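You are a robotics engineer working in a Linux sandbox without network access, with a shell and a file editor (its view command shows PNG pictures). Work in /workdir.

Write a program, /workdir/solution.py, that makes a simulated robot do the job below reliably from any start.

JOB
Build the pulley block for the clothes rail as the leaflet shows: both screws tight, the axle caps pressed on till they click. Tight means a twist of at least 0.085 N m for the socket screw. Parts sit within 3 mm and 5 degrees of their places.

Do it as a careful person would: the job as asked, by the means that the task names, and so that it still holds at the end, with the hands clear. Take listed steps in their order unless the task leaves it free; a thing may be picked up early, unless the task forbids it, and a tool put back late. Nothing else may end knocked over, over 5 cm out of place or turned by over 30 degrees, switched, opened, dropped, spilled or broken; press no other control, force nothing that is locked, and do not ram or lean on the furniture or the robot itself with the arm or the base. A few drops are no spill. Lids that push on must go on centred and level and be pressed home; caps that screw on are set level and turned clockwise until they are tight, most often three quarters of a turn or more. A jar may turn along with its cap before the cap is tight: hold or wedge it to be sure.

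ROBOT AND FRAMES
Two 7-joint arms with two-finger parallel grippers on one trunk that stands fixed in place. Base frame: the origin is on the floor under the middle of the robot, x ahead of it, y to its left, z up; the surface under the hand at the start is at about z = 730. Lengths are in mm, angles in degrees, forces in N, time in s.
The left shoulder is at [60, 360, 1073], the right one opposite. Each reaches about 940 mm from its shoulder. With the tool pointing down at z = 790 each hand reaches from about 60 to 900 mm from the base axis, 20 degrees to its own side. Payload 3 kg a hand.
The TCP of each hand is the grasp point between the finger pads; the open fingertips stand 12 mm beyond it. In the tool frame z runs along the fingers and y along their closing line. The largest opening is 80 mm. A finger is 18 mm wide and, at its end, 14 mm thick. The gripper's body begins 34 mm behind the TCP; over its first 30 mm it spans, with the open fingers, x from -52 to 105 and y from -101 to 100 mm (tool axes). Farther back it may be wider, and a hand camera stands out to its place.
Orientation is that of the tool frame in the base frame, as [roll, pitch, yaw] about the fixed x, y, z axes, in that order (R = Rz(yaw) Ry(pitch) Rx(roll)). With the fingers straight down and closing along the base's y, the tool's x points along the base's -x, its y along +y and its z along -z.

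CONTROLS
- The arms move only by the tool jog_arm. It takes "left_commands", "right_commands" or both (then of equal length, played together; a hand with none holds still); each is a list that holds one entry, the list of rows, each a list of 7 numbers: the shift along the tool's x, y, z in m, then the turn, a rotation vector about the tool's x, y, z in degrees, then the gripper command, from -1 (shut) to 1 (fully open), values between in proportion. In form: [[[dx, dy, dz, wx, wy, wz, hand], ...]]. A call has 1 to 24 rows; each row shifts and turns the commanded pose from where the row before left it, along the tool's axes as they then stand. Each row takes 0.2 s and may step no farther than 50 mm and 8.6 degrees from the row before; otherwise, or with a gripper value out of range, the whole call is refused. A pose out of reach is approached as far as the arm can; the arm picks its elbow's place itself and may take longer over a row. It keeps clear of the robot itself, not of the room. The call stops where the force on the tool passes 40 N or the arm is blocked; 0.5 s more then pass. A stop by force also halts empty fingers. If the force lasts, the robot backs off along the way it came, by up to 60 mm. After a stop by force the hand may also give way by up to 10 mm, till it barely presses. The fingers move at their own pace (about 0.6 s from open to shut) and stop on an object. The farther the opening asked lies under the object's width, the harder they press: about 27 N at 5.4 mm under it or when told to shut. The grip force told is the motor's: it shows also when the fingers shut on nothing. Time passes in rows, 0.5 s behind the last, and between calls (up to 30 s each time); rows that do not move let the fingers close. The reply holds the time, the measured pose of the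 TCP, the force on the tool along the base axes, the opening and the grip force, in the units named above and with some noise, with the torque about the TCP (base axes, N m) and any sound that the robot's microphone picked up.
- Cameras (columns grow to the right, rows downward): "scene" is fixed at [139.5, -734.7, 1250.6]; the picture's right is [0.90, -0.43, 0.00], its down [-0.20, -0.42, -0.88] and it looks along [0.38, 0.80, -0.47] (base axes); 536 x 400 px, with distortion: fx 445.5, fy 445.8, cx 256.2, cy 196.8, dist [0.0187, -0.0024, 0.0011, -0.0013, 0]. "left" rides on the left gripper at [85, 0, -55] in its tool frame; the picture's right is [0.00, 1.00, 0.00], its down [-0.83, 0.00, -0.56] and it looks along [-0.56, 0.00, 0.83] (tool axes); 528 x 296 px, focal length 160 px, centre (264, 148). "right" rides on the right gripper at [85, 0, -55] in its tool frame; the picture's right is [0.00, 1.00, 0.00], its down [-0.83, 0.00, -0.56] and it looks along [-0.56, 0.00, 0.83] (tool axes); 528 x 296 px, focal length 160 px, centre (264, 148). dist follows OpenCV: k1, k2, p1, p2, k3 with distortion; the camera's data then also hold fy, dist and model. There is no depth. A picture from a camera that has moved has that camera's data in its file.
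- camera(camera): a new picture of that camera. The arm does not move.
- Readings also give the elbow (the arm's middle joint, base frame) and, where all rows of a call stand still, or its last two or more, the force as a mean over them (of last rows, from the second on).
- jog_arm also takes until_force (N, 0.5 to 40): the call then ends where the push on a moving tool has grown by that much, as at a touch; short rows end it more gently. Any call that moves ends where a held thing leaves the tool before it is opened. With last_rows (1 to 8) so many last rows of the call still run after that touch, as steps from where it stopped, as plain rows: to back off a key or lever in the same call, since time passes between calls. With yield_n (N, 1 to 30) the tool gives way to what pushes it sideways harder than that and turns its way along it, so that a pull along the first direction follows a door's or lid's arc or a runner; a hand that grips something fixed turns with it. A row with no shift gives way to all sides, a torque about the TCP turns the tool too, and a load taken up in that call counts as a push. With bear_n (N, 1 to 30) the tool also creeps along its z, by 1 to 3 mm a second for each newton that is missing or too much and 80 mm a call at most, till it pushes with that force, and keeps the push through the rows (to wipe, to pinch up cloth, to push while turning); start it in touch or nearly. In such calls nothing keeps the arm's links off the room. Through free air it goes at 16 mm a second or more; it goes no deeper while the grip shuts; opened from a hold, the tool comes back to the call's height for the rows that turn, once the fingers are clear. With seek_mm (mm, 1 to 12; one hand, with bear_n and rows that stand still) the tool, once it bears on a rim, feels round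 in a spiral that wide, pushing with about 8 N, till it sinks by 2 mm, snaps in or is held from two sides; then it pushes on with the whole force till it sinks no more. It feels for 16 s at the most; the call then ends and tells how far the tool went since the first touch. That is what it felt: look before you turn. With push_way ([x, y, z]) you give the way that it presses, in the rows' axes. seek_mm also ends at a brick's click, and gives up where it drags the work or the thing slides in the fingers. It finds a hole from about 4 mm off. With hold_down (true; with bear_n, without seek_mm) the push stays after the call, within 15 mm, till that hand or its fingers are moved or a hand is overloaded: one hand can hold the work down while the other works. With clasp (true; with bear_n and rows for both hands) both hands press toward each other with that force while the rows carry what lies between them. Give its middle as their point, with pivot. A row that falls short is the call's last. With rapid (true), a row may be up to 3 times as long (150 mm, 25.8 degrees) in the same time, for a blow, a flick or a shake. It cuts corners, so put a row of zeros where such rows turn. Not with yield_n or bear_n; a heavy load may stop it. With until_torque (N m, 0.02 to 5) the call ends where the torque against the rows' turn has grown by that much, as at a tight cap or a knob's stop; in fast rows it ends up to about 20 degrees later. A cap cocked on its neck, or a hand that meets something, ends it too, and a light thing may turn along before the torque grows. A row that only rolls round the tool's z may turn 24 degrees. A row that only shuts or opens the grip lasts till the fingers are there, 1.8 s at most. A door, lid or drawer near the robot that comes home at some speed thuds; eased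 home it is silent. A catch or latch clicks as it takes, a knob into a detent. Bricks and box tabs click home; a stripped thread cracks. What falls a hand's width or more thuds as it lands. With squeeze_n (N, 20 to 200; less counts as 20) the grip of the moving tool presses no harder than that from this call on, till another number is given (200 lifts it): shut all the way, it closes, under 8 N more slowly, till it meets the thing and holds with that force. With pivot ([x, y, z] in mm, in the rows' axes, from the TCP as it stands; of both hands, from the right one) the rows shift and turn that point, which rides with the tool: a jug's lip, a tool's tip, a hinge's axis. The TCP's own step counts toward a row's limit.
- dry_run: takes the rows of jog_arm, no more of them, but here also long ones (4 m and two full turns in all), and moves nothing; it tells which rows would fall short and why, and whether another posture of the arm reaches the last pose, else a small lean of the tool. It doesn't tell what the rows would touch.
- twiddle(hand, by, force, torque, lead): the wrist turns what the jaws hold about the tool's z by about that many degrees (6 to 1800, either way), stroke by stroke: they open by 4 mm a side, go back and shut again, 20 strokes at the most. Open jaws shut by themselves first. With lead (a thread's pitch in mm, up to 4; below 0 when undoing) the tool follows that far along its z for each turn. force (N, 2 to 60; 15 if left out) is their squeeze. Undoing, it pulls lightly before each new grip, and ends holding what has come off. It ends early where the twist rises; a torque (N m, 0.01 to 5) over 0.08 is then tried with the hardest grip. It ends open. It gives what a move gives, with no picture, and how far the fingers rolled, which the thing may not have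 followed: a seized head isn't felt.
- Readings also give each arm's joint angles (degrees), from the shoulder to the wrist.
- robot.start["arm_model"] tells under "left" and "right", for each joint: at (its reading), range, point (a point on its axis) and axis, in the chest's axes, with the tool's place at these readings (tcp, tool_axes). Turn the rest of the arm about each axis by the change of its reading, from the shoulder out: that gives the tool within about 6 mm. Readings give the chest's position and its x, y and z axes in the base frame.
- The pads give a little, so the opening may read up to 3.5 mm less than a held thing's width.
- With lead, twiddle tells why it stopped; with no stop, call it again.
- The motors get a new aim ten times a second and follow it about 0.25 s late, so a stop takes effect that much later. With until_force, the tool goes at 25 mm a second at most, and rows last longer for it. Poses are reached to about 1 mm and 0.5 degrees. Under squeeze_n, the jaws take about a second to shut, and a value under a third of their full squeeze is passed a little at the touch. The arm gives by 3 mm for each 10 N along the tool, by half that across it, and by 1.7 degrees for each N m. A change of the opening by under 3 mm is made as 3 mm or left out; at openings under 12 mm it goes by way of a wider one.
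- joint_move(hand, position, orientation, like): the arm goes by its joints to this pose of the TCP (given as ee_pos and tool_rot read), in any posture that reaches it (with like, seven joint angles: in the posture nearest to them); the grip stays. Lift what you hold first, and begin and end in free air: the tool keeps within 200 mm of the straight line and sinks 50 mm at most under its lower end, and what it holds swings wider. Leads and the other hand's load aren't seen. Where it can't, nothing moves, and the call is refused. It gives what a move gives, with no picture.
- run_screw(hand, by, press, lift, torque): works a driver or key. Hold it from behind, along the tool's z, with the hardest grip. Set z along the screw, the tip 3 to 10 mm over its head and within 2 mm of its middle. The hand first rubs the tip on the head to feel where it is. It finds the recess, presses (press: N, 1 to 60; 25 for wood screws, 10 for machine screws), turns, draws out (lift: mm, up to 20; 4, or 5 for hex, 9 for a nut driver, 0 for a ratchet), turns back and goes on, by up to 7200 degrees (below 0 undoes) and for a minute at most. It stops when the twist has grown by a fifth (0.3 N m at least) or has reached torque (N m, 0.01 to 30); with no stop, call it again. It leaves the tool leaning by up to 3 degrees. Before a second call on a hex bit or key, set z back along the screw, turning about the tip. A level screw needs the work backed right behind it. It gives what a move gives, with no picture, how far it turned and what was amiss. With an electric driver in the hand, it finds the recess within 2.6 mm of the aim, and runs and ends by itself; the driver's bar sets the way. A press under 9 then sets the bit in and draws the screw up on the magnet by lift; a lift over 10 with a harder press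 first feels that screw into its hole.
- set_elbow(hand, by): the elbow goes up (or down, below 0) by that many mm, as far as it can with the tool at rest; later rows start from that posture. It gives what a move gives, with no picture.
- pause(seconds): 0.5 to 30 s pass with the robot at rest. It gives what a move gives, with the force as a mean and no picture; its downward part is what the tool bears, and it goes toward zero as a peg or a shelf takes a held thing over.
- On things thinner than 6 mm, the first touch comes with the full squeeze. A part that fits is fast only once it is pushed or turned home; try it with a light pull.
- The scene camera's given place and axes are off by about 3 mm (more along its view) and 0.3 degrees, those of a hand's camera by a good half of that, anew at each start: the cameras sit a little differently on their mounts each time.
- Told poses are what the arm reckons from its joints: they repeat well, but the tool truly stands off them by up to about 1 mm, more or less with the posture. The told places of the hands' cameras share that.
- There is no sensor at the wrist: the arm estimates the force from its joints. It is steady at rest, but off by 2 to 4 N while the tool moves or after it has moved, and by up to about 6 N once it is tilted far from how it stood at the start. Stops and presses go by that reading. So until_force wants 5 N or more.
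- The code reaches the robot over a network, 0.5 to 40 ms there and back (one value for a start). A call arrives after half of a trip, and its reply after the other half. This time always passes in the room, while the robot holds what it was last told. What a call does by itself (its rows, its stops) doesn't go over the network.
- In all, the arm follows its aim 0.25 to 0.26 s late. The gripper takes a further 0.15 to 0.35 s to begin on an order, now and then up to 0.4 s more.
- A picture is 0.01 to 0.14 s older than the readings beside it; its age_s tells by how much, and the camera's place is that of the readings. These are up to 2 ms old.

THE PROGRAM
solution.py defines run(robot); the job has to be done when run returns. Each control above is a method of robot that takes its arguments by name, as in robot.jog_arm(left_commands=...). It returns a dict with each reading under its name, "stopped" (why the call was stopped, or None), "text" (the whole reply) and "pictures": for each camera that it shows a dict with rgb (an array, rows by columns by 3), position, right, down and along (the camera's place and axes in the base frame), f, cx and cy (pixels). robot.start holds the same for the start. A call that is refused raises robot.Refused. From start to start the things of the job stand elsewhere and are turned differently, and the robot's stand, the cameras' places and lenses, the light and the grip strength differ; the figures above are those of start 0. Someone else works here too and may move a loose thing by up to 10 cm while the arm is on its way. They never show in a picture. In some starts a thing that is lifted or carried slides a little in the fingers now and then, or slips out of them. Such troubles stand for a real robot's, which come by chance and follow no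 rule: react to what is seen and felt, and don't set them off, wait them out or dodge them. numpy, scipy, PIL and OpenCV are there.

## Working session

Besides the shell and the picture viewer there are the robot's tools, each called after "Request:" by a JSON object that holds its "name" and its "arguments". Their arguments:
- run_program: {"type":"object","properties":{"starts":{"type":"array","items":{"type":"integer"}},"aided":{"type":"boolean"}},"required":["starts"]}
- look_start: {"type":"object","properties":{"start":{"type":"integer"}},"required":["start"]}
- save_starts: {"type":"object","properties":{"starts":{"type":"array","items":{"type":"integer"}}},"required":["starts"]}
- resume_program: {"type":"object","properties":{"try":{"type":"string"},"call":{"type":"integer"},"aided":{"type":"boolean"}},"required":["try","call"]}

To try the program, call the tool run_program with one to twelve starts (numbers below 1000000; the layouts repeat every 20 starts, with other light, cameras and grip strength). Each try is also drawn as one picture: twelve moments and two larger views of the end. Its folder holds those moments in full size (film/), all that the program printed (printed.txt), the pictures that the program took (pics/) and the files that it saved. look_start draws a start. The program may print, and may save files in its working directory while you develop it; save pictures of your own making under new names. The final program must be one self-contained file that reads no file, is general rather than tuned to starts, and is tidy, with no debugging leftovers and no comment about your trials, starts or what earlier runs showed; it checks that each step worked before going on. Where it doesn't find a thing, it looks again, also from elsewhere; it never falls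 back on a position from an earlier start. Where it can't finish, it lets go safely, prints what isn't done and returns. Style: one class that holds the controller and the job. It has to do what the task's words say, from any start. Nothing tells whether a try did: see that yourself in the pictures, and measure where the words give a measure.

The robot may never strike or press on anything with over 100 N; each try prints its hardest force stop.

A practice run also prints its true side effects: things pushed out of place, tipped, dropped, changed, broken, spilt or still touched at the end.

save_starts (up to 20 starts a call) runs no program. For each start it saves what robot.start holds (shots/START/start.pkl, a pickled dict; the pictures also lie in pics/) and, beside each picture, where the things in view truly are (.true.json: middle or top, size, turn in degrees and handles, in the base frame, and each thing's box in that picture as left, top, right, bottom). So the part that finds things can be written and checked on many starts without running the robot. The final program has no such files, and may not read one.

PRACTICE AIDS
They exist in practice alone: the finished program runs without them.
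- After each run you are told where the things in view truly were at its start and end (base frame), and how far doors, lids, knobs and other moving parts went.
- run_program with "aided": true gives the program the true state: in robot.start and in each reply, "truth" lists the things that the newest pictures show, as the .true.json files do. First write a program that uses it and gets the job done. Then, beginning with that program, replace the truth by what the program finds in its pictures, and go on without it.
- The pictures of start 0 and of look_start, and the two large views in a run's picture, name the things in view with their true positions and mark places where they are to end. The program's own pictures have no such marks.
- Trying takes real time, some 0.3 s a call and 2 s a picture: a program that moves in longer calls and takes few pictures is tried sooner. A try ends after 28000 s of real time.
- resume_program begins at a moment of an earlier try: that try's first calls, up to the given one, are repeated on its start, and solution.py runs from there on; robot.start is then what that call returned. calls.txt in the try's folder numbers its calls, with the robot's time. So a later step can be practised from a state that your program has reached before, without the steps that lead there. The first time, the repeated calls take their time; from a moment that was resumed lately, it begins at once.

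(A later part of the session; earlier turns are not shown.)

```bash
cd /workdir; cat dev/p_shapes.py dev/p_hand.py dev/p_bench.py dev/devlog.py dev/build.py dev/held.py dev/rp.py
```

```text
def attitudes(leans, step=20, turn=360):
    return [pose(yaw=yaw, pitch=lean) for lean in leans for yaw in (range(0, turn, step) if lean % 180 else [0])]


def part(name, colour, solids, holes, **facts):
    """A thing that the robot handles.

    rests and leans: how it may lie on level and on uneven ground; grip: the height on its axis at which
    it is held; width: what the fingers span there; spins: the yaws of the hand on it; turns: the yaws in
    which it fits; stands: whether it keeps upright by itself; two_ended: whether either end may be up.
    """
    usual = dict(middle=(0, 0, 0), round=True, spins=range(0, 360, 15), turns=range(0, 360, 15), stands=True, two_ended=False)
    return shape(solids, holes, name=name, colour=colour, **{**usual, **facts})


def sheave(name, colour, radius):
    return part(name, colour, [disc(radius, (5.7, 7.5)), disc(radius, (-7.5, -5.7)), disc(radius - 6, (-5.7, 5.7))],
                [disc(8.2, (-7.5, 7.5))], rests=attitudes([0]) + attitudes([90], 15, 180), leans=attitudes([15, 30, 48], 30),
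                grip=1.5, width=2 * radius, two_ended=True)


PLATE = slab((-26, 26), (-87, 91), (-6, 6), 14)
AXLE_HOLES = [disc(5.2, (-6, 6), y=25), disc(5.2, (-6, 6), y=-25)]
LOWER_CHEEK = part('lower cheek', 'black', [PLATE],
                   AXLE_HOLES + [disc(3, (-6, 2), y=71), disc(3, (-6, 2), y=-65), disc(10.5, (2, 6), y=-65),
                                 slab((-15.3, 15.3), (55.3, 87.5), (2, 6))], spacing=2, round=False)
UPPER_CHEEK = part('upper cheek', 'wood', [PLATE], AXLE_HOLES + [disc(3.3, (-6, 6), y=71), disc(3.3, (-6, 6), y=-65)],
                   rests=[pose(yaw=yaw) for yaw in range(0, 360, 4)],
                   leans=[pose(yaw=yaw, roll=roll) for yaw in range(0, 360, 8) for roll in (-12, 12)],
                   spacing=2, round=False, grip=-2, width=52, spins=(90, 270), turns=[0])
AXLE = part('axle', 'steel', [disc(5, (-22, 22)), disc(4, (-23, 23))], [], rests=attitudes([90], 10, 180), leans=attitudes([70], 15),
            grip=10, width=10, stands=False, two_ended=True)
SCREW = part('socket screw', 'steel', [disc(3, (-23, 17)), disc(5, (17, 23))], [disc(2.6, (19, 23))],
             rests=attitudes([87], 10), leans=attitudes([70, 108], 15), grip=22, width=10, stands=False)
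BUSH = part('flanged bush', 'yellow', [disc(12, (-8.75, -6.75)), disc(8, (-6.75, 8.75))], [disc(5.2, (-8.75, 8.75))],
            rests=attitudes([0, 104, 180]), leans=attitudes([20, 40, 75, 140], 30), grip=2.25, width=16)
LARGE_SHEAVE = sheave('large sheave', 'white', 25)
SMALL_SHEAVE = sheave('small sheave', 'red', 20)
SPACER = part('spacer', 'blue', [disc(9.8, (-11, 11))], [disc(3.3, (-11, 11))], rests=attitudes([0]) + attitudes([90], 15, 180),
              leans=attitudes([25, 60], 30), grip=5, width=19.6, two_ended=True)
CAP = part('axle cap', 'black', [disc(9.3, (-6.5, 4.5)), disc(8, (4.5, 6.5))], [disc(5, (-6.5, 3))],
           rests=attitudes([0, 90, 180]), leans=attitudes([30, 60, 120, 150], 30), grip=2, width=18.6)
EYE = part('hanging eye', 'blue', [slab((-15, 15), (-15, 15), (-11, 11)), disc(15, (-3.5, 3.5), y=32.5)],
           [disc(3.3, (-11, 11)), disc(8, (-3.5, 3.5), y=32.5)],
           rests=[pose(yaw=yaw, pitch=pitch) for yaw in range(0, 360, 15) for pitch in (0, 90)],
           leans=[pose(yaw=yaw, roll=roll) for yaw in range(0, 360, 15) for roll in (-17, 20)],
           middle=(0, 11, 0), round=False, grip=6, width=30, spins=range(0, 360, 90), turns=[0])
DRIVER = part('hex screwdriver', 'yellow', [disc(13.3, (-28, 35)), disc(11, (35, 40)), disc(8, (-40, -28)), disc(3, (-98, -40))], [],
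              rests=attitudes([86], 10), leans=attitudes([72, 100], 10), grip=10, width=27, spins=np.arange(22.5, 360, 45), stands=False)
DRIVER_TIP = (0, 0, -98)

# The bench's frame has its origin on the floor under the middle between the lower cheek's axle holes.
FIXTURES = Record(solids=np.array(
    [slab((-215, 155), (-289, 291), (TABLE, BOARD)),
     slab((-39, 39), (-45, 46), (BOARD, 748)), slab((-9, 9), (-96, 100), (BOARD, 748)), slab((82, 114), (-72, 75), (BOARD, 752)),
     slab((-95, -10), (153, 179), (BOARD, 762)), slab((-45, 35), (-177, -151), (BOARD, 762)), slab((50, 80), (-269, -239), (BOARD, 790))]
    + [slab((178 + (z - TABLE) / 2, 330), (-340, 340), (z, z + 5)) for z in range(TABLE, 995, 5)]))
CHEEKS = [(LOWER_CHEEK, (0, 0, 748)), (UPPER_CHEEK, (98, 0, 758))]
RACKED = [(AXLE, (-25, 166, 769)), (AXLE, (-80, 166, 769)), (SCREW, (-30, -164, 769)), (SCREW, (20, -164, 769)), (DRIVER, (65, -254, 844))]
LOOSE = [EYE, LARGE_SHEAVE, SMALL_SHEAVE, SPACER, BUSH, BUSH, CAP, CAP]
STACK = [(AXLE, (0, 25, 769)), (AXLE, (0, -25, 769)), (BUSH, (0, 25, 762.75)), (BUSH, (0, -25, 762.75)),
         (LARGE_SHEAVE, (0, 25, 763.5)), (SMALL_SHEAVE, (0, -25, 763.5)), (EYE, (0, 71, 761)), (SPACER, (0, -65, 761)),
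         (UPPER_CHEEK, (0, 0, 778))]
SCREW_SEATS = [(0, 71, 772.5), (0, -65, 772.5)]
CAP_SEATS = [(0, 25, 792), (0, -25, 792)]
TIGHT_HEAD = 790
SIDES = {'left': 1, 'right': -1}
DOWN = np.diag([-1.0, 1, -1, 1])
CAMERA_IN_HAND = (85, 0, -55)


def tool_pose(position, yaw=0, pitch=0, roll=0):
    """The pose of a hand. Without turns it points down with its camera toward the robot; pitch raises the camera."""
    return pose(position, yaw, pitch, roll) @ DOWN


def raised(place, height):
    return nudged(place, [0, 0, height, 0, 0, 0])


def reach_to(hand, point):
    return np.hypot(point[0] - 60, point[1] - 360 * SIDES[hand])


def easy_yaw(hand, point):
    """The yaw at a point that leaves the wrist in the middle of its range."""
    return np.degrees(np.arctan2(point[1] - 360 * SIDES[hand], point[0] - 60)) - 45 * SIDES[hand]


def tool_angles(hand, tool):
    """Yaw, pitch and roll of a hand, the yaw counted on through the wrist's range."""
    roll, pitch, yaw = Rotation.from_matrix((tool @ DOWN)[:3, :3]).as_euler('xyz', degrees=True)
    easy = easy_yaw(hand, tool[:3, 3])
    return np.array([easy + (yaw - easy + 180) % 360 - 180, pitch, roll])


def box_points(x, y, z, spacing):
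    axes = [np.linspace(low, high, int(np.ceil((high - low) / spacing)) + 1) for low, high in (x, y, z)]
    points = np.stack(np.meshgrid(*axes), -1).reshape(-1, 3)
    return points[((points == points.min(0)) | (points == points.max(0))).any(1)]


GRIPPER = np.vstack([box_points((-25, 25), (-104, 104), (-110, -32), 9), box_points((-54, -20), (-27, 27), (-82, -42), 8),
                     box_points((20, 108), (-20, 20), (-102, -46), 8), box_points((-36, 36), (-94, 94), (-152, -106), 12),
                     *(outline(disc(radius, (z, z)), 12)[0] for radius, z in
                       [(48, -98), (48, -125), (48, -150), (48, -175), (110, -190), (110, -230), (110, -270)])])


def hand_points(shut, opened):
    """Points all over a hand whose fingers travel between two openings."""
    finger = np.vstack([box_points((-9, 9), (shut / 2, opened / 2 + 14), (-10, 12), 4),
                        box_points((-11, 11), (shut / 2, opened / 2 + 26), (-34, -10), 6)])
    return np.vstack([GRIPPER, finger, finger * [1, -1, 1]])


def clearance(terrain, points, place):
    """How far the points of something at a pose are above the terrain."""
    points = carry(place, points)
    return (points[:, 2] - heights_at(terrain, points)).min()


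def widened(terrain, margin):
    return cv2.dilate(terrain, np.ones((2 * margin + 1, 2 * margin + 1)))
def match_bench(view):
    """The bench's frame, from the dark and the light cheek side by side in a picture; None if they are not in it."""
    xs, ys = np.meshgrid(np.arange(250, 900, 2.0), np.arange(-450, 450, 2.0), indexing='ij')
    area = np.stack([xs, ys, 0 * xs + 759], -1)
    spots = pixels(view, carry(np.linalg.inv(view.camera), area))
    plan, clear = np.log(sample(view.image.mean(2), spots) + 6), sample(view.clear, spots) > 0.99
    plan[~clear] = np.median(plan[clear])
    window, matches = grid(130, 2).reshape(131, 131, 3), []
    for yaw in range(-45, 46, 3):
        local = carry(pose(yaw=-yaw), window) + [49, 0, 0]
        pattern = sum(shade * (distance(body, local - [*home[:2], 0]) < 0) for shade, (body, home) in zip((-1, 1), CHEEKS))
        _, score, _, (column, row) = cv2.minMaxLoc(cv2.matchTemplate(plan, np.float32(pattern), cv2.TM_CCOEFF_NORMED))
        matches.append((score, pose([*area[row + 65, column + 65, :2], 0], yaw) @ pose((-49, 0, 0))))
    score, frame = max(matches, key=lambda match: match[0])
    change = fit_edges([(view, body) for body, _ in CHEEKS],
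                       lambda change: [np.linalg.inv(view.camera) @ nudged(frame, change) @ pose(home) for _, home in CHEEKS],
                       [5, 5, 0, 0, 0, 3], (3, 2, 1))
    match_bench.score = score  # DEV
    return nudged(frame, change) if score > 0.5 else None


def fit_mount(views, frame):
    """How a camera is off its told pose, and the bench's frame, from pictures of the cheeks."""
    def poses(values):
        return [nudged(frame, [*values[6:8], 0, 0, 0, values[8]]) @ pose(CHEEKS[0][1]),
                nudged(frame, [*values[9:12], 0, 0, values[12]]) @ pose(CHEEKS[1][1])]

    def relative(values):
        return [np.linalg.inv(view.told @ nudged(np.eye(4), values[:6])) @ place for view in views for place in poses(values)]

    values = fit_edges([(view, body) for view in views for body, _ in CHEEKS], relative,
                       [2, 2, 2, 0.2, 0.2, 0.2, 3, 3, 1, 3, 3, 0.1, 1], (3, 2, 1, 0.7, 0.7))
    return nudged(np.eye(4), values[:6]), raised(poses(values)[0], -CHEEKS[0][1][2])
import pickle as _pickle, time as _time, traceback as _tb


def _install_logging():
    L = open('log.txt', 'w', buffering=1)
    S = Record(n=0, truth={}, b=None, pics=[], crops=[], depth=0, t0=_time.process_time())
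    np.set_printoptions(suppress=True, precision=1, linewidth=200)
    def log(*a): print('%4d %6.1f' % (S.n, S.b.reading['clock']), *a, file=L)
    def things(r):
        T = r.get('truth')
        return [] if T is None else T['things'] if isinstance(T, dict) else T
    def truth_of(name, p):
        c = [t for t in S.truth.values() if t['name'] == name]
        if not c: return ''
        t = min(c, key=lambda t: np.linalg.norm(np.array(t['centre']) - p))
        return 'truth-est %s tilt %d yaw %d' % (np.array(t['centre']) - p, t['tilt'], t['yaw'])
    def centre(body, place): return carry(place, {'hanging eye': (0, 16.25, 0), 'hex screwdriver': (0, 0, -29), 'upper cheek': (0, 2, 0), 'lower cheek': (0, 2, 0)}.get(body.name, (0, 0, 0)))
    class Spy:
        def __init__(s, r): s.r = r; s.start = r.start; s.Refused = r.Refused
        def __getattr__(s, name):
            def call(**kw):
                S.n += 1
                if S.b.reading['clock'] > LIMIT: raise TimeoutError('dev limit')
                r = getattr(s.r, name)(**kw); b = S.b; h = b.hand
                if things(r): S.truth = dict(enumerate(things(r)))
                extra = ' | '.join(l for l in r['text'].split('\n') if not l.startswith(('left', 'right', 'chest', 'clock', 'truth')))
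                if name == 'jog_arm':
                    b.reading = r; held = ''
                    if b.held: held = 'HELD ' + truth_of(b.held.thing.body.name, centre(b.held.thing.body, b.tool() @ b.held.hold))
                    log('  jog', h[0], len(kw[h + '_commands'][0]), {k: v for k, v in kw.items() if 'comm' not in k} or '', np.array(r[h + '_ee_pos']), tool_angles(h, b.tool()),
                        'F', r[h + '_contact_force'], 'Mz', r[h + '_moment'][2], 'w', r[h + '_width'], held, extra[:110])
                elif name == 'camera':
                    S.pics.append(dict(n=S.n, hand=h, tool=b.tool(), width=b.read('width'), mount=b.mount[h], colour=b.board_colour.get(h), truth=things(r),
                                       shot={k: v for k, v in r['pictures'][h].items() if k != 'rgb'}, frame=b.frames.get(h),
                                       held=b.held and (b.held.thing.body.name, b.held.hold), things=[(t.body.name, t.place) for t in b.things]))
                    log('  pic', len(S.pics) - 1, h)
                else: log('  ' + name, {k: v for k, v in r.items() if k not in ('text', 'truth', 'pictures')}, r['text'][:300])
                return r
            return call
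    def crop(views, fit, title):
        for view in views[-3:]:
            e = drawn_edges(view, fit.body, np.linalg.inv(view.camera) @ fit.place)
            if not len(e.spots): continue
            c = (e.spots.max(0) + e.spots.min(0)) / 2; k = min(4, 150 / (np.ptp(e.spots, axis=0).max() + 12))
            M = np.float32([[-k, 0, 80 + k * c[0]], [0, -k, 80 + k * c[1]]])
            im = (255 * np.clip(cv2.warpAffine(view.image, M, (160, 160), flags=cv2.INTER_CUBIC) / 255, 0, 1) ** 0.65).astype(np.uint8)
            for u in (e.spots @ M[:, :2].T + M[:, 2])[::2]:
                if 0 <= u[0] < 159 and 0 <= u[1] < 159: im[int(u[1] + .5), int(u[0] + .5)] = (255, 0, 255)
            cv2.putText(im, '%d %s %.2f' % (S.n, title, fit.share), (1, 11), 0, .38, (0, 255, 255), 1)
            S.crops.append(im)
    def wrap_fit(name):
        f = globals()[name]
        def g(views, body, *a, **k):
            t = _time.process_time(); fit = f(views, body, *a, **k); p = centre(body, fit.place)
            log('   ', name, len(views), body.name, p, 'moved', (fit.place - a[0])[:3, 3] if name == 'confirm' else '', 'lean %.0f share %.2f merit %.1f' % (lean_of(fit.place), fit.share, fit.merit),
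                [(round(lean_of(g.place)), round(float(g.merit), 1)) for g in getattr(fit, 'rivals', [])[:3]] or '', truth_of(body.name, p), '%.1fs' % (_time.process_time() - t))
            if fit.share > .3 or name == 'confirm': crop(views if name != 'confirm' or len(views) < 3 else [], fit, name[:3])
            return fit
        globals()[name] = g
    wrap_fit('confirm'); wrap_fit('recognise')
    def wrap(name, after=None):
        f = getattr(PulleyBuilder, name)
        def g(b, *a, **k):
            log(name.upper(), b.hand, *[getattr(x, 'name', None) or getattr(getattr(x, 'body', None), 'name', None) or (x if isinstance(x, (tuple, str)) else '') for x in a])
            try: r = f(b, *a, **k)
            except Exception as e:
                if not getattr(e, 'seen', 0): log('SNAG', repr(e)); e.seen = 1
                raise
            if after: after(b, r, *a)
            return r
        setattr(PulleyBuilder, name, g)
    for name in ('fit', 'run_in', 'tighten', 'return_driver', 'press', 'find', 'insert', 'set_down', 'check_seated', 'spot_loose_parts'): wrap(name)
    wrap('take', lambda b, r, thing, ways, views: log('  ways', len(ways), ways and ('cost %.0f' % ways[0].cost, tool_angles(b.hand, ways[0].tool), tool_angles(b.hand, ways[0].target @ np.linalg.inv(ways[0].hold)), 'lean %.0f' % lean_of(ways[0].target))))
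    wrap('calibrate', lambda b, r: log('  mount', b.mount[b.hand][:3, 3], 'frame', b.frame()[:2, 3], '%.2f' % np.degrees(b.frame()[1, 0]), truth_of('lower cheek', carry(b.frame(), (0, 2, 748))), 'score', match_bench.score))
    def run(robot):
        b = S.b = PulleyBuilder(Spy(robot)); b.log = log; b.S = S
        try: MAIN(b)
        except Exception: log(_tb.format_exc()); print(_tb.format_exc()[-1200:])
        finally:
            log('END cpu %.0f' % (_time.process_time() - S.t0))
            _pickle.dump(S.pics, open('pics.pkl', 'wb'))
            for k in range(0, len(S.crops), 60):
                c = S.crops[k:k + 60]; c += [c[0] * 0] * (-len(c) % 10)
                cv2.imwrite('crops%d.jpg' % (k // 60), np.vstack([np.hstack(c[i:i + 10]) for i in range(0, len(c), 10)])[..., ::-1])
    globals()['run'] = run


LIMIT = 900
PulleyBuilder.ATTEMPTS = 4
def MAIN(b): b.build()


_install_logging()
"""build.py [final | extra.py]"""
import sys, os
os.chdir(os.path.dirname(os.path.abspath(__file__)))
text = '\n\n\n'.join(open(f).read().strip('\n') for f in ('p1.py', 'p_shapes.py', 'p_hand.py', 'p_bench.py', 'p2.py')) + '\n'
open('core.py', 'w').write(text)
if sys.argv[1:] == ['final']:
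    text = ''.join(l for l in text.splitlines(True) if not l.rstrip().endswith('# DEV'))
else:
    text += '\n\n' + open('devlog.py').read() + ''.join('\n\n' + open(f).read() for f in sys.argv[1:])
compile(text, 'solution.py', 'exec')
open('../solution.py', 'w').write(text)
print(len(text.splitlines()), 'lines')
import sys,re,numpy as np
for r in sys.argv[1:]:
    print('==',r); cur=None; seq=[]
    def flush():
        if seq and (max(np.linalg.norm(s[1]-seq[0][1]) for s in seq)>1.9 or max(s[2] for s in seq)>2 or np.linalg.norm(seq[0][1])>2.5): print(' ',cur,' '.join('%d:%s t%d w%.1f'%(n,d.round().astype(int),t,w) for n,d,t,w in seq[:7]))
        seq.clear()
    for l in open(f'/workdir/runs/{r}/log.txt'):
        if ' TAKE ' in l: flush(); cur=l.split('TAKE')[1].strip()
        m=re.search(r'w (\S+) HELD truth-est \[(.*?)\] tilt (\d+)',l)
        if m: seq.append((int(l.split()[0]),np.array(m[2].split(),float),int(m[3]),float(m[1])))
        if 'SNAG' in l: flush(); print('    ',l.strip()[:110])
    flush()
from core import *
import pickle, time
from PIL import Image
np.set_printoptions(suppress=True, precision=1, linewidth=200)
BODY={b.name:b for b in (LOWER_CHEEK,UPPER_CHEEK,AXLE,SCREW,BUSH,LARGE_SHEAVE,SMALL_SHEAVE,SPACER,CAP,EYE,DRIVER)}
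def pics(run):
    import glob,os
    fs=sorted((f for f in glob.glob(f'/workdir/runs/{run}/pics/*.png') if not os.path.basename(f).startswith('000_')),key=lambda f:(int(os.path.basename(f).split('_')[0]),f))
    L=pickle.load(open(f'/workdir/runs/{run}/pics.pkl','rb'))
    if len(fs)!=len(L): print('pics mismatch',run,len(fs),len(L))
    return {p['n']:{**p,'run':run,'file':f} for p,f in zip(L,fs)}
def view(p,mount=None,colour=None):
    import glob
    shot={k:np.array(v) if isinstance(v,list) else v for k,v in p['shot'].items()}
    shot['rgb']=np.array(Image.open(p['file']).convert('RGB'))
    v=hand_view(shot,p['tool'],p['width'],p['mount'] if mount is None else mount,p['colour'] if colour is None else colour); v.rgb=shot['rgb']; v.tool=p['tool']; return v
def terrain(p,without=None):
    t=np.full((1100,1400),TABLE,np.float32); stamp(t,FIXTURES,p['frame'])
    for n,pl in p['things']:
        if pl is not None and not (without is not None and np.linalg.norm(pl[:3,3]-without[1][:3,3])<4 and n==without[0]): stamp(t,BODY[n],pl)
    return t
def overlay(V,items,k=3,gamma=.7):
    im=cv2.resize(V.rgb,None,fx=k,fy=k,interpolation=cv2.INTER_CUBIC); im=(255*(im/255.)**gamma).astype(np.uint8)
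    for body,T in items:
        e=drawn_edges(V,body,np.linalg.inv(V.camera)@T)
        for u in (e.spots+.5)*k-.5:
            if 0<=u[0]<im.shape[1] and 0<=u[1]<im.shape[0]: cv2.circle(im,tuple(np.round(u*16).astype(int)),10,(255,0,255),-1,cv2.LINE_AA,4)
    return im[::-1,::-1].copy()
```

```bash
cd /workdir; python3 dev/held.py 014_start60 014_start62 014_start64 014_start67 014_start69 014_start72 014_start77 | cut -c1-260
```

```text
== 014_start60
  right socket screw 218:[-2 -1  0] t1 w8.6 219:[-1 -1  0] t0 w8.6 220:[-1 -1  0] t1 w8.6 221:[-1 -2  0] t2 w8.6 222:[ 0 -2  2] t3 w8.2 223:[-1 -3  2] t4 w8.2
     223  396.6 SNAG RuntimeError('the socket screw stays 33 mm above its seat')
  right socket screw 224:[-2 -2  2] t4 w8.2 225:[-1 -3  1] t3 w8.2 226:[-1 -3  2] t4 w8.2 227:[-1 -3  2] t5 w8.2 228:[ 0 -2  2] t1 w8.2 229:[ 0 -2  2] t2 w8.2
  right socket screw 241:[ 1 -2  0] t4 w8.6 242:[ 0 -2  0] t5 w8.6 243:[ 1 -2  0] t4 w8.6 244:[ 0 -2  0] t3 w8.6 245:[-1 -2  1] t4 w8.2 246:[-1 -2  1] t4 w8.2
     246  438.5 SNAG RuntimeError('the socket screw stays 21 mm above its seat')
  right socket screw 247:[-1 -2  1] t4 w8.2 248:[-1 -2  2] t3 w8.2 249:[-1 -2  1] t3 w8.2 250:[-1 -2  1] t4 w8.2 251:[-2 -3  1] t4 w8.2 252:[-2 -3  1] t5 w8.2
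  right hex screwdriver 296:[ 0 -1  1] t0 w25.4 297:[0 1 1] t0 w25.4 298:[1 0 1] t0 w25.4 299:[1 1 1] t0 w25.4 300:[1 0 1] t0 w25.4 301:[1 0 1] t1 w25.4 302:[0 0 1] t1 w25.4
     339  656.5 SNAG RuntimeError('the screw is not tight yet')
  right hex screwdriver 340:[-3  1  1] t3 w25.7 341:[ 1 -1  1] t2 w25.4 342:[1 2 1] t2 w25.4 343:[1 1 2] t2 w25.4 344:[2 1 1] t2 w25.4 345:[2 1 2] t2 w25.4 346:[2 1 2] t2 w25.4
     369  721.7 SNAG RuntimeError('the hex screwdriver stays 43 mm above its seat')
  right hex screwdriver 370:[-2 -4  2] t6 w25.4 371:[-3 -5  2] t6 w25.4 372:[-3 -5  2] t6 w25.4 373:[-3 -5  2] t6 w25.4 374:[-3 -5  2] t6 w25.4 375:[-2 -5  2] t7 w25.4
     375  744.7 SNAG RuntimeError('the hex screwdriver stays 43 mm above its seat')
  right hex screwdriver 376:[-3 -6  2] t6 w25.4 377:[-2 -5  2] t6 w25.4 378:[-3 -5  2] t6 w25.4 379:[-3 -5  2] t6 w25.4 380:[-3 -6  2] t8 w25.4 381:[-3 -6  3] t8 w25.4
     381  767.9 SNAG RuntimeError('the hex screwdriver stays 42 mm above its seat')
  right hex screwdriver 382:[-3 -6  2] t8 w25.4 383:[-4 -6  2] t8 w25.4 384:[-3 -6  2] t8 w25.4 385:[-3 -6  2] t8 w25.4 386:[-4 -7  3] t12 w25.4 387:[-4 -7  2] t9 w25.4
     401  807.4 SNAG RuntimeError('the hex screwdriver is not in its seat')
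== 014_start62
  left small sheave 121:[0 0 0] t0 w38.9 122:[ 0 -1 -1] t0 w38.9 123:[0 0 0] t2 w38.9 124:[0 0 0] t4 w38.9 125:[0 0 0] t3 w38.9 126:[0 0 0] t4 w38.9
  right hanging eye 156:[-2  0  0] t0 w30.0 157:[ 1 -3  0] t0 w30.0 158:[ 1 -2  0] t0 w30.0 159:[ 1 -2  0] t1 w30.0 160:[ 0 -2  0] t1 w29.7 161:[ 0 -2  0] t0 w29.7
  right spacer 176:[-2  1 -1] t2 w18.8 177:[-3  1  0] t12 w18.8 178:[-2  1  0] t12 w18.8
  right socket screw 226:[-1  0  0] t1 w8.9 227:[ 0 -1  1] t2 w8.9 228:[0 0 0] t2 w8.9 229:[ 0 -1  0] t3 w8.9 230:[ 1 -2  2] t2 w8.2 231:[ 1 -2  2] t2 w8.2
     231  377.4 SNAG RuntimeError('the socket screw stays 21 mm above its seat')
  right socket screw 232:[1 0 2] t2 w8.2 233:[ 0 -1  2] t2 w8.2 234:[ 0 -2  2] t2 w8.2 235:[ 0 -1  2] t3 w8.2 236:[0 0 2] t1 w8.2 237:[ 0 -1  2] t1 w8.2
  right socket screw 250:[ 0 -1  0] t2 w8.6 251:[0 0 0] t1 w8.6 252:[-1  0  0] t2 w8.6 253:[-1  0  0] t2 w8.6 254:[ 0 -1  2] t2 w8.2 255:[ 0 -1  2] t3 w8.2
     255  428.2 SNAG RuntimeError('the socket screw stays 32 mm above its seat')
  right socket screw 256:[ 0 -2  2] t3 w8.2 257:[ 0 -1  2] t3 w8.2 258:[ 0 -1  2] t3 w8.2 259:[ 0 -1  2] t4 w8.2 260:[ 0 -1  2] t3 w8.2 261:[ 0 -1  2] t2 w8.2
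  right socket screw 274:[0 0 0] t1 w8.2 275:[0 0 0] t1 w8.2 276:[-1  0  0] t2 w8.6 277:[-1 -1  0] t3 w8.6 278:[0 0 2] t1 w8.2 279:[0 0 2] t1 w8.2
     279  482.4 SNAG RuntimeError('the socket screw stays 33 mm above its seat')
  right socket screw 280:[0 0 2] t1 w8.2 281:[0 0 1] t56 w8.2 282:[0 0 1] t56 w8.2
     343  602.5 SNAG RuntimeError('the socket screw is not to be found')
== 014_start64
  right hanging eye 142:[1 1 0] t0 w29.8 143:[ 0 -1 -1] t0 w29.8 144:[ 0 -1 -1] t0 w29.8
  left spacer 160:[0 0 1] t90 w18.5 161:[ 0  2 -1] t10 w18.5 162:[ 0  2 -1] t10 w18.5 163:[0 1 0] t10 w18.5
== 014_start67
  right spacer 155:[0 2 0] t1 w18.8 156:[-1  2  0] t1 w18.8 157:[-1  1  0] t1 w18.8 158:[-1  1  0] t1 w18.8 159:[-1  1  3] t6 w18.8 160:[0 1 3] t6 w18.8
  right upper cheek 175:[-1  1  0] t0 w51.5 176:[-1  1 -4] t1 w51.5 177:[-1  2 -4] t0 w51.5 178:[-1  2 -4] t0 w51.5 179:[-1  2 -3] t0 w51.5 180:[ 0  2 -4] t0 w51.5
     180  311.7 SNAG RuntimeError('the upper cheek stays 4 mm above its seat')
  right upper cheek 181:[-1  1 -3] t0 w51.5 182:[-1  2 -4] t0 w51.5 183:[-1  1 -4] t0 w51.5 184:[-1  2 -4] t0 w51.5 185:[-1  2 -4] t0 w51.5 186:[-1  2 -4] t0 w51.5
     186  336.1 SNAG RuntimeError('the upper cheek stays 3 mm above its seat')
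  right upper cheek 187:[-1  2 -4] t0 w51.5 188:[-1  2 -4] t0 w51.5 189:[ 0  1 -4] t0 w51.5 190:[-1  2 -4] t0 w51.5 191:[-1  1 -3] t0 w51.5 192:[-1  2 -3] t0 w51.5
     192  360.0 SNAG RuntimeError('the upper cheek stays 3 mm above its seat')
  right upper cheek 193:[-1  2 -4] t1 w51.5 194:[ 0  0 -4] t1 w51.5 195:[ 0  0 -4] t1 w51.5
  right socket screw 258:[-1  1  0] t1 w8.9 259:[-1  1  0] t1 w8.9 260:[-2  0  0] t2 w8.9 261:[-2  1  0] t3 w8.9 262:[-2  0  1] t3 w8.6 263:[-2 -1  1] t4 w8.6
     263  539.8 SNAG RuntimeError('the socket screw stays 34 mm above its seat')
  right socket screw 264:[-2  0  1] t4 w8.2 265:[-1  0  1] t4 w8.2 266:[-1  0  1] t4 w8.2 267:[-1  0  1] t4 w8.2 268:[-1  1  1] t3 w8.6 269:[-1  1  1] t3 w8.6
     269  562.8 SNAG RuntimeError('the socket screw stays 19 mm above its seat')
  right socket screw 270:[-1  1  1] t3 w8.6 271:[-2  0  1] t3 w8.6 272:[-1  1  1] t3 w8.6 273:[-2  0  1] t4 w8.6 274:[-1  4  1] t7 w8.6 275:[-1  4  1] t6 w8.6
  right hex screwdriver 316:[-1  2  1] t0 w25.7 317:[-2 -1  0] t0 w25.7 318:[-2  0  0] t0 w25.7 319:[-2  0  0] t0 w25.7 320:[-2  0  1] t0 w25.7 321:[-2  0  0] t0 w25.7 322:[-2  0  0] t0 w25.7
== 014_start69
  right hanging eye 138:[-1  0  0] t0 w30.0 139:[1 0 0] t0 w30.0 140:[ 1  0 -1] t0 w30.0
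  right spacer 170:[0 0 0] t0 w18.8 171:[-1  0 -7] t2 w18.4 172:[-1  0 -6] t2 w18.4 173:[-1 -1 -6] t2 w18.4 174:[-1  0 -6] t4 w18.4 175:[-1  0 -7] t3 w18.4
     175  279.8 SNAG RuntimeError('the spacer stays 7 mm above its seat')
  right spacer 176:[ 0  0 -7] t3 w18.4 177:[ 0  0 -6] t3 w18.4 178:[ 1  0 -7] t2 w18.4
  right spacer 190:[-1 -1  1] t0 w19.2 191:[ 0 -1  1] t1 w19.2 192:[ 0 -1  1] t1 w19.2 193:[-1 -1  1] t0 w19.2 194:[ 0 -1  1] t5 w19.2 195:[ 0 -1  1] t5 w18.8
  right hex screwdriver 285:[  0  -1 -54] t0 w0.0
     285  524.9 SNAG RuntimeError('the hex screwdriver slipped from the fingers')
     322  587.1 SNAG RuntimeError('the hex screwdriver is not to be found')
  right hex screwdriver 333:[-1  0  1] t0 w27.2 334:[1 0 1] t0 w27.2 335:[0 0 1] t0 w27.2 336:[0 0 1] t0 w27.2 337:[0 1 1] t0 w27.2 338:[0 1 1] t0 w27.2 339:[0 0 1] t1 w27.2
  right axle cap 388:[ 0 -1  0] t180 w18.0 389:[0 0 0] t95 w18.0 390:[0 0 0] t95 w18.0
  right axle cap 402:[0 0 1] t90 w18.0 403:[-1  1  0] t10 w18.0 404:[-1  1  0] t10 w18.0
== 014_start72
  right hanging eye 141:[0 0 0] t0 w30.0 142:[-16 -22 -32] t0 w0.0
     142  229.6 SNAG RuntimeError('the hanging eye slipped from the fingers')
     152  244.9 SNAG RuntimeError('the hand met something on its way down')
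  right hanging eye 163:[-1  0  0] t0 w30.0 164:[ 0 -2  0] t1 w30.0 165:[ 0 -1  0] t1 w30.0 166:[ 0 -2  0] t0 w30.0 167:[ 0 -1  0] t1 w30.0 168:[ 0 -1  0] t1 w30.0
  right socket screw 218:[-1  0  0] t2 w8.7 219:[0 0 0] t2 w8.7 220:[-1 -1  1] t2 w8.7 221:[-1 -1  1] t3 w8.7 222:[-1 -2  2] t4 w8.4 223:[ 0 -2  2] t6 w8.4
     223  365.2 SNAG RuntimeError('the socket screw stays 21 mm above its seat')
  right socket screw 224:[-1 -2  2] t5 w8.4 225:[-1 -2  2] t5 w8.4 226:[-1 -2  2] t6 w8.4 227:[ 0 -3  2] t7 w8.4 228:[-1 -2  2] t8 w8.7 229:[-2 -2  3] t10 w8.7
     229  389.4 SNAG RuntimeError('the socket screw stays 17 mm above its seat')
  right socket screw 230:[-2 -3  3] t10 w8.7 231:[-2 -3  3] t10 w8.7 232:[-2 -3  3] t13 w8.7 233:[-2 -3  4] t14 w8.7 234:[ -4 -14  17] t60 w8.7 235:[ -4 -14  16] t60 w8.7
     241  416.5 SNAG RuntimeError('the hand finds no room at the socket screw')
     246  423.2 SNAG RuntimeError('the hand finds no room at the socket screw')
== 014_start77
  left axle 39:[ 0 -1  0] t0 w9.1 40:[ 35 108 -49] t90 w0.0
     40   72.4 SNAG RuntimeError('the axle slipped from the fingers')
     50   91.6 SNAG RuntimeError('the hand finds no room at the axle')
     80  134.9 SNAG RuntimeError('the hand finds no room at the axle')
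  left axle 91:[0 0 0] t90 w8.7 92:[0 1 0] t90 w8.7 93:[0 0 0] t90 w8.7
  left axle 105:[0 0 0] t90 w8.7 106:[0 0 0] t0 w8.7 107:[0 0 0] t0 w8.7
  left large sheave 184:[1 0 0] t17 w49.0 185:[-1  0  0] t1 w49.0 186:[-1  0 -1] t1 w49.0
  right hanging eye 233:[0 1 0] t0 w29.6 234:[ 0  0 -4] t4 w29.6 235:[ 0  1 -3] t4 w29.6 236:[ 0  1 -4] t4 w29.6 237:[ 0  0 -4] t2 w29.6 238:[ 1  0 -4] t3 w29.6
     238  383.6 SNAG RuntimeError('the hanging eye stays 3 mm above its seat')
  right hanging eye 239:[ 0  1 -3] t3 w29.6 240:[ 0  0 -4] t4 w29.6 241:[ 1  0 -4] t4 w29.6
  right hex screwdriver 369:[0 2 0] t0 w25.5 370:[-1 -1  0] t0 w25.5 371:[-2 -1  0] t0 w25.5 372:[-2 -1  0] t0 w25.5 373:[-2 -1  0] t0 w25.5 374:[-1  0  0] t0 w25.5 375:[-2  0  0] t0 w25.5
```

```bash
cd /workdir; grep -n "FIT.*socket screw" runs/014_start60/log.txt; awk '/FIT.*socket screw/{f=1} f' runs/014_start60/log.txt | cut -c1-210 | head -90
```

```text
298: 178  276.5 FIT right socket screw (0, 71, 772.5)
338: 207  361.5 FIT right socket screw (0, -65, 772.5)
363: 223  396.6 FIT right socket screw (0, -65, 772.5)
396: 246  438.5 FIT right socket screw (0, -65, 772.5)
 178  276.5 FIT right socket screw (0, 71, 772.5)
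 178  276.5 FIND right socket screw (0, 71, 772.5)
 179  278.6   jog r 7  [ 500.  -131.2  822.7] [84.2  0.1 -0.2] F [-0.1, 1.9, -0.5] Mz -0.19 w 61.2  
 180  278.6   pic 49 right
 181  279.3   jog r 1  [ 500.  -132.2  846.9] [84.2  0.1 -0.2] F [0.4, 0.5, -1.5] Mz -0.13 w 61.2  
 182  282.3   jog r 12  [ 463.5 -153.8  822.8] [159.3   0.1  -0.3] F [1.1, 1.9, -1.9] Mz -0.04 w 61.2  
 183  282.3   pic 50 right
 183  282.3     confirm 2 socket screw [ 495.4 -163.5  768.8] moved [-0.2  0.2 -0.2] lean 0 share 0.59 merit 4.6  truth-est [-0.4 -1.5  0.2] tilt 0 yaw -90 0.0s
 183  282.3 TAKE right socket screw  
 184  282.3   dry_run {'stopped': None, 'every row is in reach': ''} every row is in reach
 185  286.1   jog r 13  [ 495.4 -163.5  814. ] [75.2 -0.1  0.1] F [1.0, 2.1, -1.1] Mz -0.1 w 24.6  
 186  286.1   pic 51 right
 186  286.1     confirm 1 socket screw [ 495.4 -164.2  768.8] moved [ 0.  -0.6 -0.1] lean 0 share 0.54 merit 2.7  truth-est [-0.4 -0.8  0.2] tilt 0 yaw -90 0.0s
 186  286.1     confirm 3 socket screw [ 495.4 -163.5  768.6] moved [ 0.  -0.  -0.2] lean 0 share 0.59 merit 5.5  truth-est [-0.4 -1.5  0.4] tilt 0 yaw -90 0.0s
 187  287.7   jog r 5 {'until_force': 7} [ 495.1 -163.   796.1] [75.2 -0.1  0.1] F [0.6, 1.6, -0.9] Mz -0.04 w 24.6  
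 188  289.2   jog r 2  [ 495.1 -163.1  796.1] [75.2 -0.2  0.1] F [0.6, 1.7, -0.9] Mz -0.06 w 8.6  
 188  289.2   ways 760 ('cost 1', array([75.,  0.,  0.]), array([90.,  0.,  0.]), 'lean 0')
 188  289.2 INSERT right 
 189  290.0   jog r 1  [ 495.5 -163.8  825. ] [75.2 -0.1  0.1] F [1.0, 1.8, -2.0] Mz -0.06 w 8.6 HELD truth-est [-0.4 -0.8  0.3] tilt 1 yaw -90 
 190  292.5   jog r 10  [475.6  72.3 844.1] [90.1  0.  -0.1] F [1.1, 1.0, 0.0] Mz -0.01 w 8.6 HELD truth-est [ 0.4 -0.9  0.2] tilt 1 yaw -75 
 191  296.4   jog r 16 {'until_force': 6} [475.9  72.  799.3] [90.   0.  -0.1] F [-0.4, 1.3, 0.8] Mz 0.01 w 8.6 HELD truth-est [ 0.1 -1.6 -0. ] tilt 0 yaw -74 stopped in row 16 (right hand): the force on the to
 192  297.6   jog r 2  [475.9  71.9 799.4] [90.   0.  -0.1] F [-0.3, 1.1, 0.9] Mz 0.02 w 18.7  
 192  297.6 CHECK_SEATED right socket screw (0, 71, 772.5)
 193  298.3   jog r 1  [475.9  72.1 823.7] [90.  -0.1 -0.1] F [1.7, 1.5, -1.8] Mz -0.11 w 18.7  
 194  299.4   jog r 3  [475.6  72.2 825. ] [90.   0.  -0.1] F [1.5, 1.4, -1.8] Mz -0.04 w 18.7  
 195  299.4   pic 52 right
 195  299.4     confirm 1 socket screw [476.2  69.7 772.5] moved [ 0.7 -1.6  0. ] lean 0 share 0.51 merit 2.0  truth-est [-0.2  0.3 -0.5] tilt 0 yaw -74 0.0s
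 195  299.4 RUN_IN right (0, 71, 772.5)
 196  303.6   jog r 18  [475.8  70.7 817.5] [211.    0.2   0.1] F [0.7, 2.1, -1.0] Mz -0.19 w 18.7  
 197  305.1   jog r 5 {'until_force': 7} [475.7  70.8 797.7] [210.9   0.2   0.1] F [1.1, 2.1, -0.2] Mz -0.03 w 18.7  
 198  310.9   jog r 22  [476.1  70.6 798.1] [211.5   0.1  -0.1] F [0.9, 0.4, -0.6] Mz -0.07 w 20.7  
 199  316.6   jog r 22  [475.9  71.  797.9] [211.8   0.2   0.1] F [0.3, 1.9, -1.8] Mz -0.02 w 19.5  
 200  322.3   jog r 22  [475.8  70.3 797.7] [211.2  -0.2   0.1] F [1.0, 1.9, -1.4] Mz -0.08 w 20.7  
 201  327.8   jog r 22  [474.5  70.7 798. ] [211.7   0.3  -0. ] F [0.9, 1.1, -1.3] Mz -0.04 w 20.3  
 202  333.3   jog r 22  [475.6  70.8 798.2] [211.4   0.    0.2] F [1.4, 0.3, -1.2] Mz -0.09 w 20.3  
 203  339.0   jog r 22  [475.4  70.5 798.1] [211.6  -0.1   0.1] F [-0.2, 1.0, -1.0] Mz -0.1 w 20.3  
 204  344.6   jog r 22  [474.8  70.5 797.7] [211.5  -0.1   0.1] F [1.2, 0.7, -0.7] Mz -0.14 w 20.3  
 205  350.1   jog r 22  [475.   70.9 797.9] [211.5  -0.2   0. ] F [0.5, 1.0, -0.5] Mz -0.15 w 20.3  
 206  355.8   jog r 22  [476.1  70.8 798.5] [211.5   0.1   0.1] F [0.4, 1.2, -1.8] Mz -0.09 w 20.3  
 207  361.5   jog r 22  [475.6  71.1 798. ] [211.7   0.    0.3] F [1.3, 0.4, -0.6] Mz -0.02 w 20.3  
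 207  361.5 FIT right socket screw (0, -65, 772.5)
 207  361.5 FIND right socket screw (0, -65, 772.5)
 208  362.3   jog r 1  [475.5  71.  817.9] [211.1   0.    0.3] F [1.1, 1.6, -1.3] Mz -0.12 w 20.3  
 209  364.8   jog r 10  [ 409.1 -163.8  821.8] [176.6  -0.3  -0.2] F [1.5, 2.5, -1.4] Mz 0.01 w 20.3  
 210  364.8   pic 53 right
 211  368.2   jog r 14  [ 448.2 -131.3  823. ] [86.4  0.2 -0.3] F [-0.5, 1.0, -0.9] Mz 0.01 w 20.3  
 212  368.2   pic 54 right
 212  368.2     confirm 2 socket screw [ 445.2 -163.5  768.8] moved [-0.4  0.3 -0.2] lean 0 share 0.57 merit 4.4  truth-est [-0.2 -1.5  0.2] tilt 0 yaw -90 0.0s
 212  368.2 TAKE right socket screw  
 213  368.2   dry_run {'stopped': None, 'every row is in reach': ''} every row is in reach
 214  370.3   jog r 4  [ 445.3 -163.8  814.3] [75.   0.1  0.2] F [0.0, 1.4, 0.2] Mz -0.08 w 23.4  
 215  370.3   pic 55 right
 215  370.3     confirm 1 socket screw [ 445.1 -163.8  768.7] moved [-0.1 -0.3 -0.1] lean 0 share 0.56 merit 2.9  truth-est [-0.1 -1.2  0.3] tilt 0 yaw -90 0.0s
 215  370.3     confirm 3 socket screw [ 445.1 -163.4  768.6] moved [-0.1  0.  -0.2] lean 0 share 0.59 merit 5.6  truth-est [-0.1 -1.6  0.4] tilt 0 yaw -90 0.0s
 216  371.9   jog r 5 {'until_force': 7} [ 446. -164.  796.] [75.   0.1  0.2] F [0.8, 2.0, -0.5] Mz 0.06 w 23.4  
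 217  373.2   jog r 2  [ 445.7 -163.6  796.1] [75.   0.2 -0.3] F [0.2, 1.7, -0.8] Mz -0.04 w 8.6  
 217  373.2   ways 800 ('cost 0', array([75.,  0.,  0.]), array([75.,  0.,  0.]), 'lean 0')
 217  373.2 INSERT right 
 218  374.0   jog r 1  [ 446.4 -164.   824.1] [75.   0.2 -0.2] F [0.8, 2.0, -1.1] Mz 0.04 w 8.6 HELD truth-est [-1.5 -1.   0.2] tilt 1 yaw -90 
 219  375.7   jog r 6  [475.6 -64.9 845.1] [75.   0.2 -0.3] F [1.6, 1.3, -2.2] Mz -0.08 w 8.6 HELD truth-est [-0.7 -1.1  0.2] tilt 0 yaw -90 
 220  377.4   jog r 16 {'until_force': 6} [475.7 -64.6 834.1] [75.   0.2 -0.3] F [0.6, 0.9, 0.4] Mz -0.05 w 8.6 HELD truth-est [-0.8 -1.4  0.2] tilt 1 yaw -90 stopped in row 6 (right hand): the force on the too
 221  378.4   jog r 13 {'until_force': 9} [475.6 -64.6 834.1] [75.   0.2 -0.3] F [-0.5, 0.6, 1.8] Mz -0.05 w 8.6 HELD truth-est [-0.7 -2.4  0.2] tilt 2 yaw -89 stopped in row 3 (right hand): the force on the to
 222  395.6   jog r 3 {'bear_n': 10, 'seek_mm': 4} [475.3 -63.1 832.2] [73.7  0.1 -0.1] F [2.1, 3.1, 5.5] Mz -0.17 w 8.2 HELD truth-est [-0.4 -1.9  2.1] tilt 3 yaw -77 the right tool went since the first touch:
 223  396.6   jog r 12 {'until_force': 9} [474.9 -63.4 832.3] [74.3  0.2 -0.3] F [0.6, -1.1, 1.6] Mz -0.12 w 8.2 HELD truth-est [-1.  -2.6  2. ] tilt 4 yaw -76 stopped in row 3 (right hand): the force on the to
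 223  396.6 SNAG RuntimeError('the socket screw stays 33 mm above its seat')
 223  396.6 FIT right socket screw (0, -65, 772.5)
 223  396.6 INSERT right 
 224  397.4   jog r 1  [474.8 -63.8 843.4] [74.3  0.1 -0.1] F [0.1, 2.7, -1.2] Mz 0.06 w 8.2 HELD truth-est [-1.9 -2.2  1.9] tilt 4 yaw -76 
 225  399.1   jog r 6  [ 444.8 -163.3  824.4] [75.4  0.1  0.1] F [0.1, 1.9, -1.9] Mz -0.17 w 8.2 HELD truth-est [-0.8 -2.8  0.9] tilt 3 yaw -75 
 226  400.7   jog r 11 {'until_force': 6} [ 445.2 -163.3  814.7] [75.3  0.1  0.2] F [0.5, 1.4, -0.2] Mz 0.04 w 8.2 HELD truth-est [-1.1 -2.8  1.6] tilt 4 yaw -75 stopped in row 5 (right hand): the force on the 
 227  401.8   jog r 7 {'until_force': 9} [ 445.2 -163.1  814.7] [75.3  0.1  0.2] F [-1.3, 1.5, 1.9] Mz -0.02 w 8.2 HELD truth-est [-1.1 -3.   1.6] tilt 5 yaw -75 stopped in row 3 (right hand): the force on the 
 228  408.3   jog r 3 {'bear_n': 10, 'seek_mm': 4} [ 446.4 -163.2  794.5] [74.9 -0.6 -0. ] F [-0.1, 1.9, 1.2] Mz -0.06 w 8.2 HELD truth-est [-0.5 -2.2  1.8] tilt 1 yaw -75 the right tool went since the first to
 229  409.1   jog r 1 {'until_force': 9} [ 446.4 -163.2  794.5] [74.9  0.3  0.2] F [0.5, 1.5, 0.0] Mz -0.07 w 8.2 HELD truth-est [-0.3 -1.8  1.8] tilt 2 yaw -75 
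 230  410.2   jog r 2  [ 446.5 -163.1  793.5] [74.9  0.3  0.2] F [1.2, 1.8, -0.3] Mz -0.09 w 18.3  
 230  410.2 FIND right socket screw (0, -65, 772.5)
 231  410.9   jog r 1  [ 446.8 -163.4  811.8] [74.9  0.2  0.1] F [0.6, 1.4, -1.7] Mz -0.03 w 18.3  
 232  412.4   jog r 5  [ 465.1 -133.3  821.1] [57.  -0.2  0. ] F [0.9, 0.3, -1.3] Mz -0.13 w 18.3  
 233  412.4   pic 56 right
 234  415.4   jog r 12  [ 422.5 -136.6  821. ] [132.    0.1  -0.2] F [1.4, 0.9, -0.2] Mz -0.01 w 18.3  
 235  415.4   pic 57 right
 235  415.4     confirm 2 socket screw [ 442.9 -162.4  768.8] moved [-2.7  1.3 -0.2] lean 0 share 0.54 merit 3.9  truth-est [ 1.1 -2.6  0.2] tilt 5 yaw -75 0.0s
 235  415.4 TAKE right socket screw  
 236  415.4   dry_run {'stopped': None, 'every row is in reach': ''} every row is in reach
 237  418.6   jog r 10  [ 443.  -162.5  813.9] [75.2  0.1  0.3] F [-0.1, 2.1, -0.2] Mz 0.04 w 24.2  
 238  418.6   pic 58 right
 238  418.6     confirm 1 socket screw [ 442.7 -162.7  768.7] moved [-0.2 -0.2 -0.1] lean 0 share 0.52 merit 2.5  truth-est [ 1.3 -2.3  0.3] tilt 5 yaw -75 0.0s
 238  418.6     confirm 3 socket screw [ 442.9 -162.4  768.5] moved [-0.   0.1 -0.3] lean 0 share 0.56 merit 5.0  truth-est [ 1.1 -2.6  0.5] tilt 5 yaw -75 0.0s
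 239  420.2   jog r 5 {'until_force': 7} [ 442.4 -162.   795.7] [75.2  0.1  0.3] F [2.2, 1.4, -0.1] Mz 0.0 w 24.2  
 240  421.6   jog r 2  [ 442.9 -162.2  795.7] [75.2  0.1  0.3] F [2.8, 1.3, -0.2] Mz -0.02 w 8.6  
 240  421.6   ways 800 ('cost 2', array([75.,  0.,  0.]), array([75.,  0.,  0.]), 'lean 0')
```

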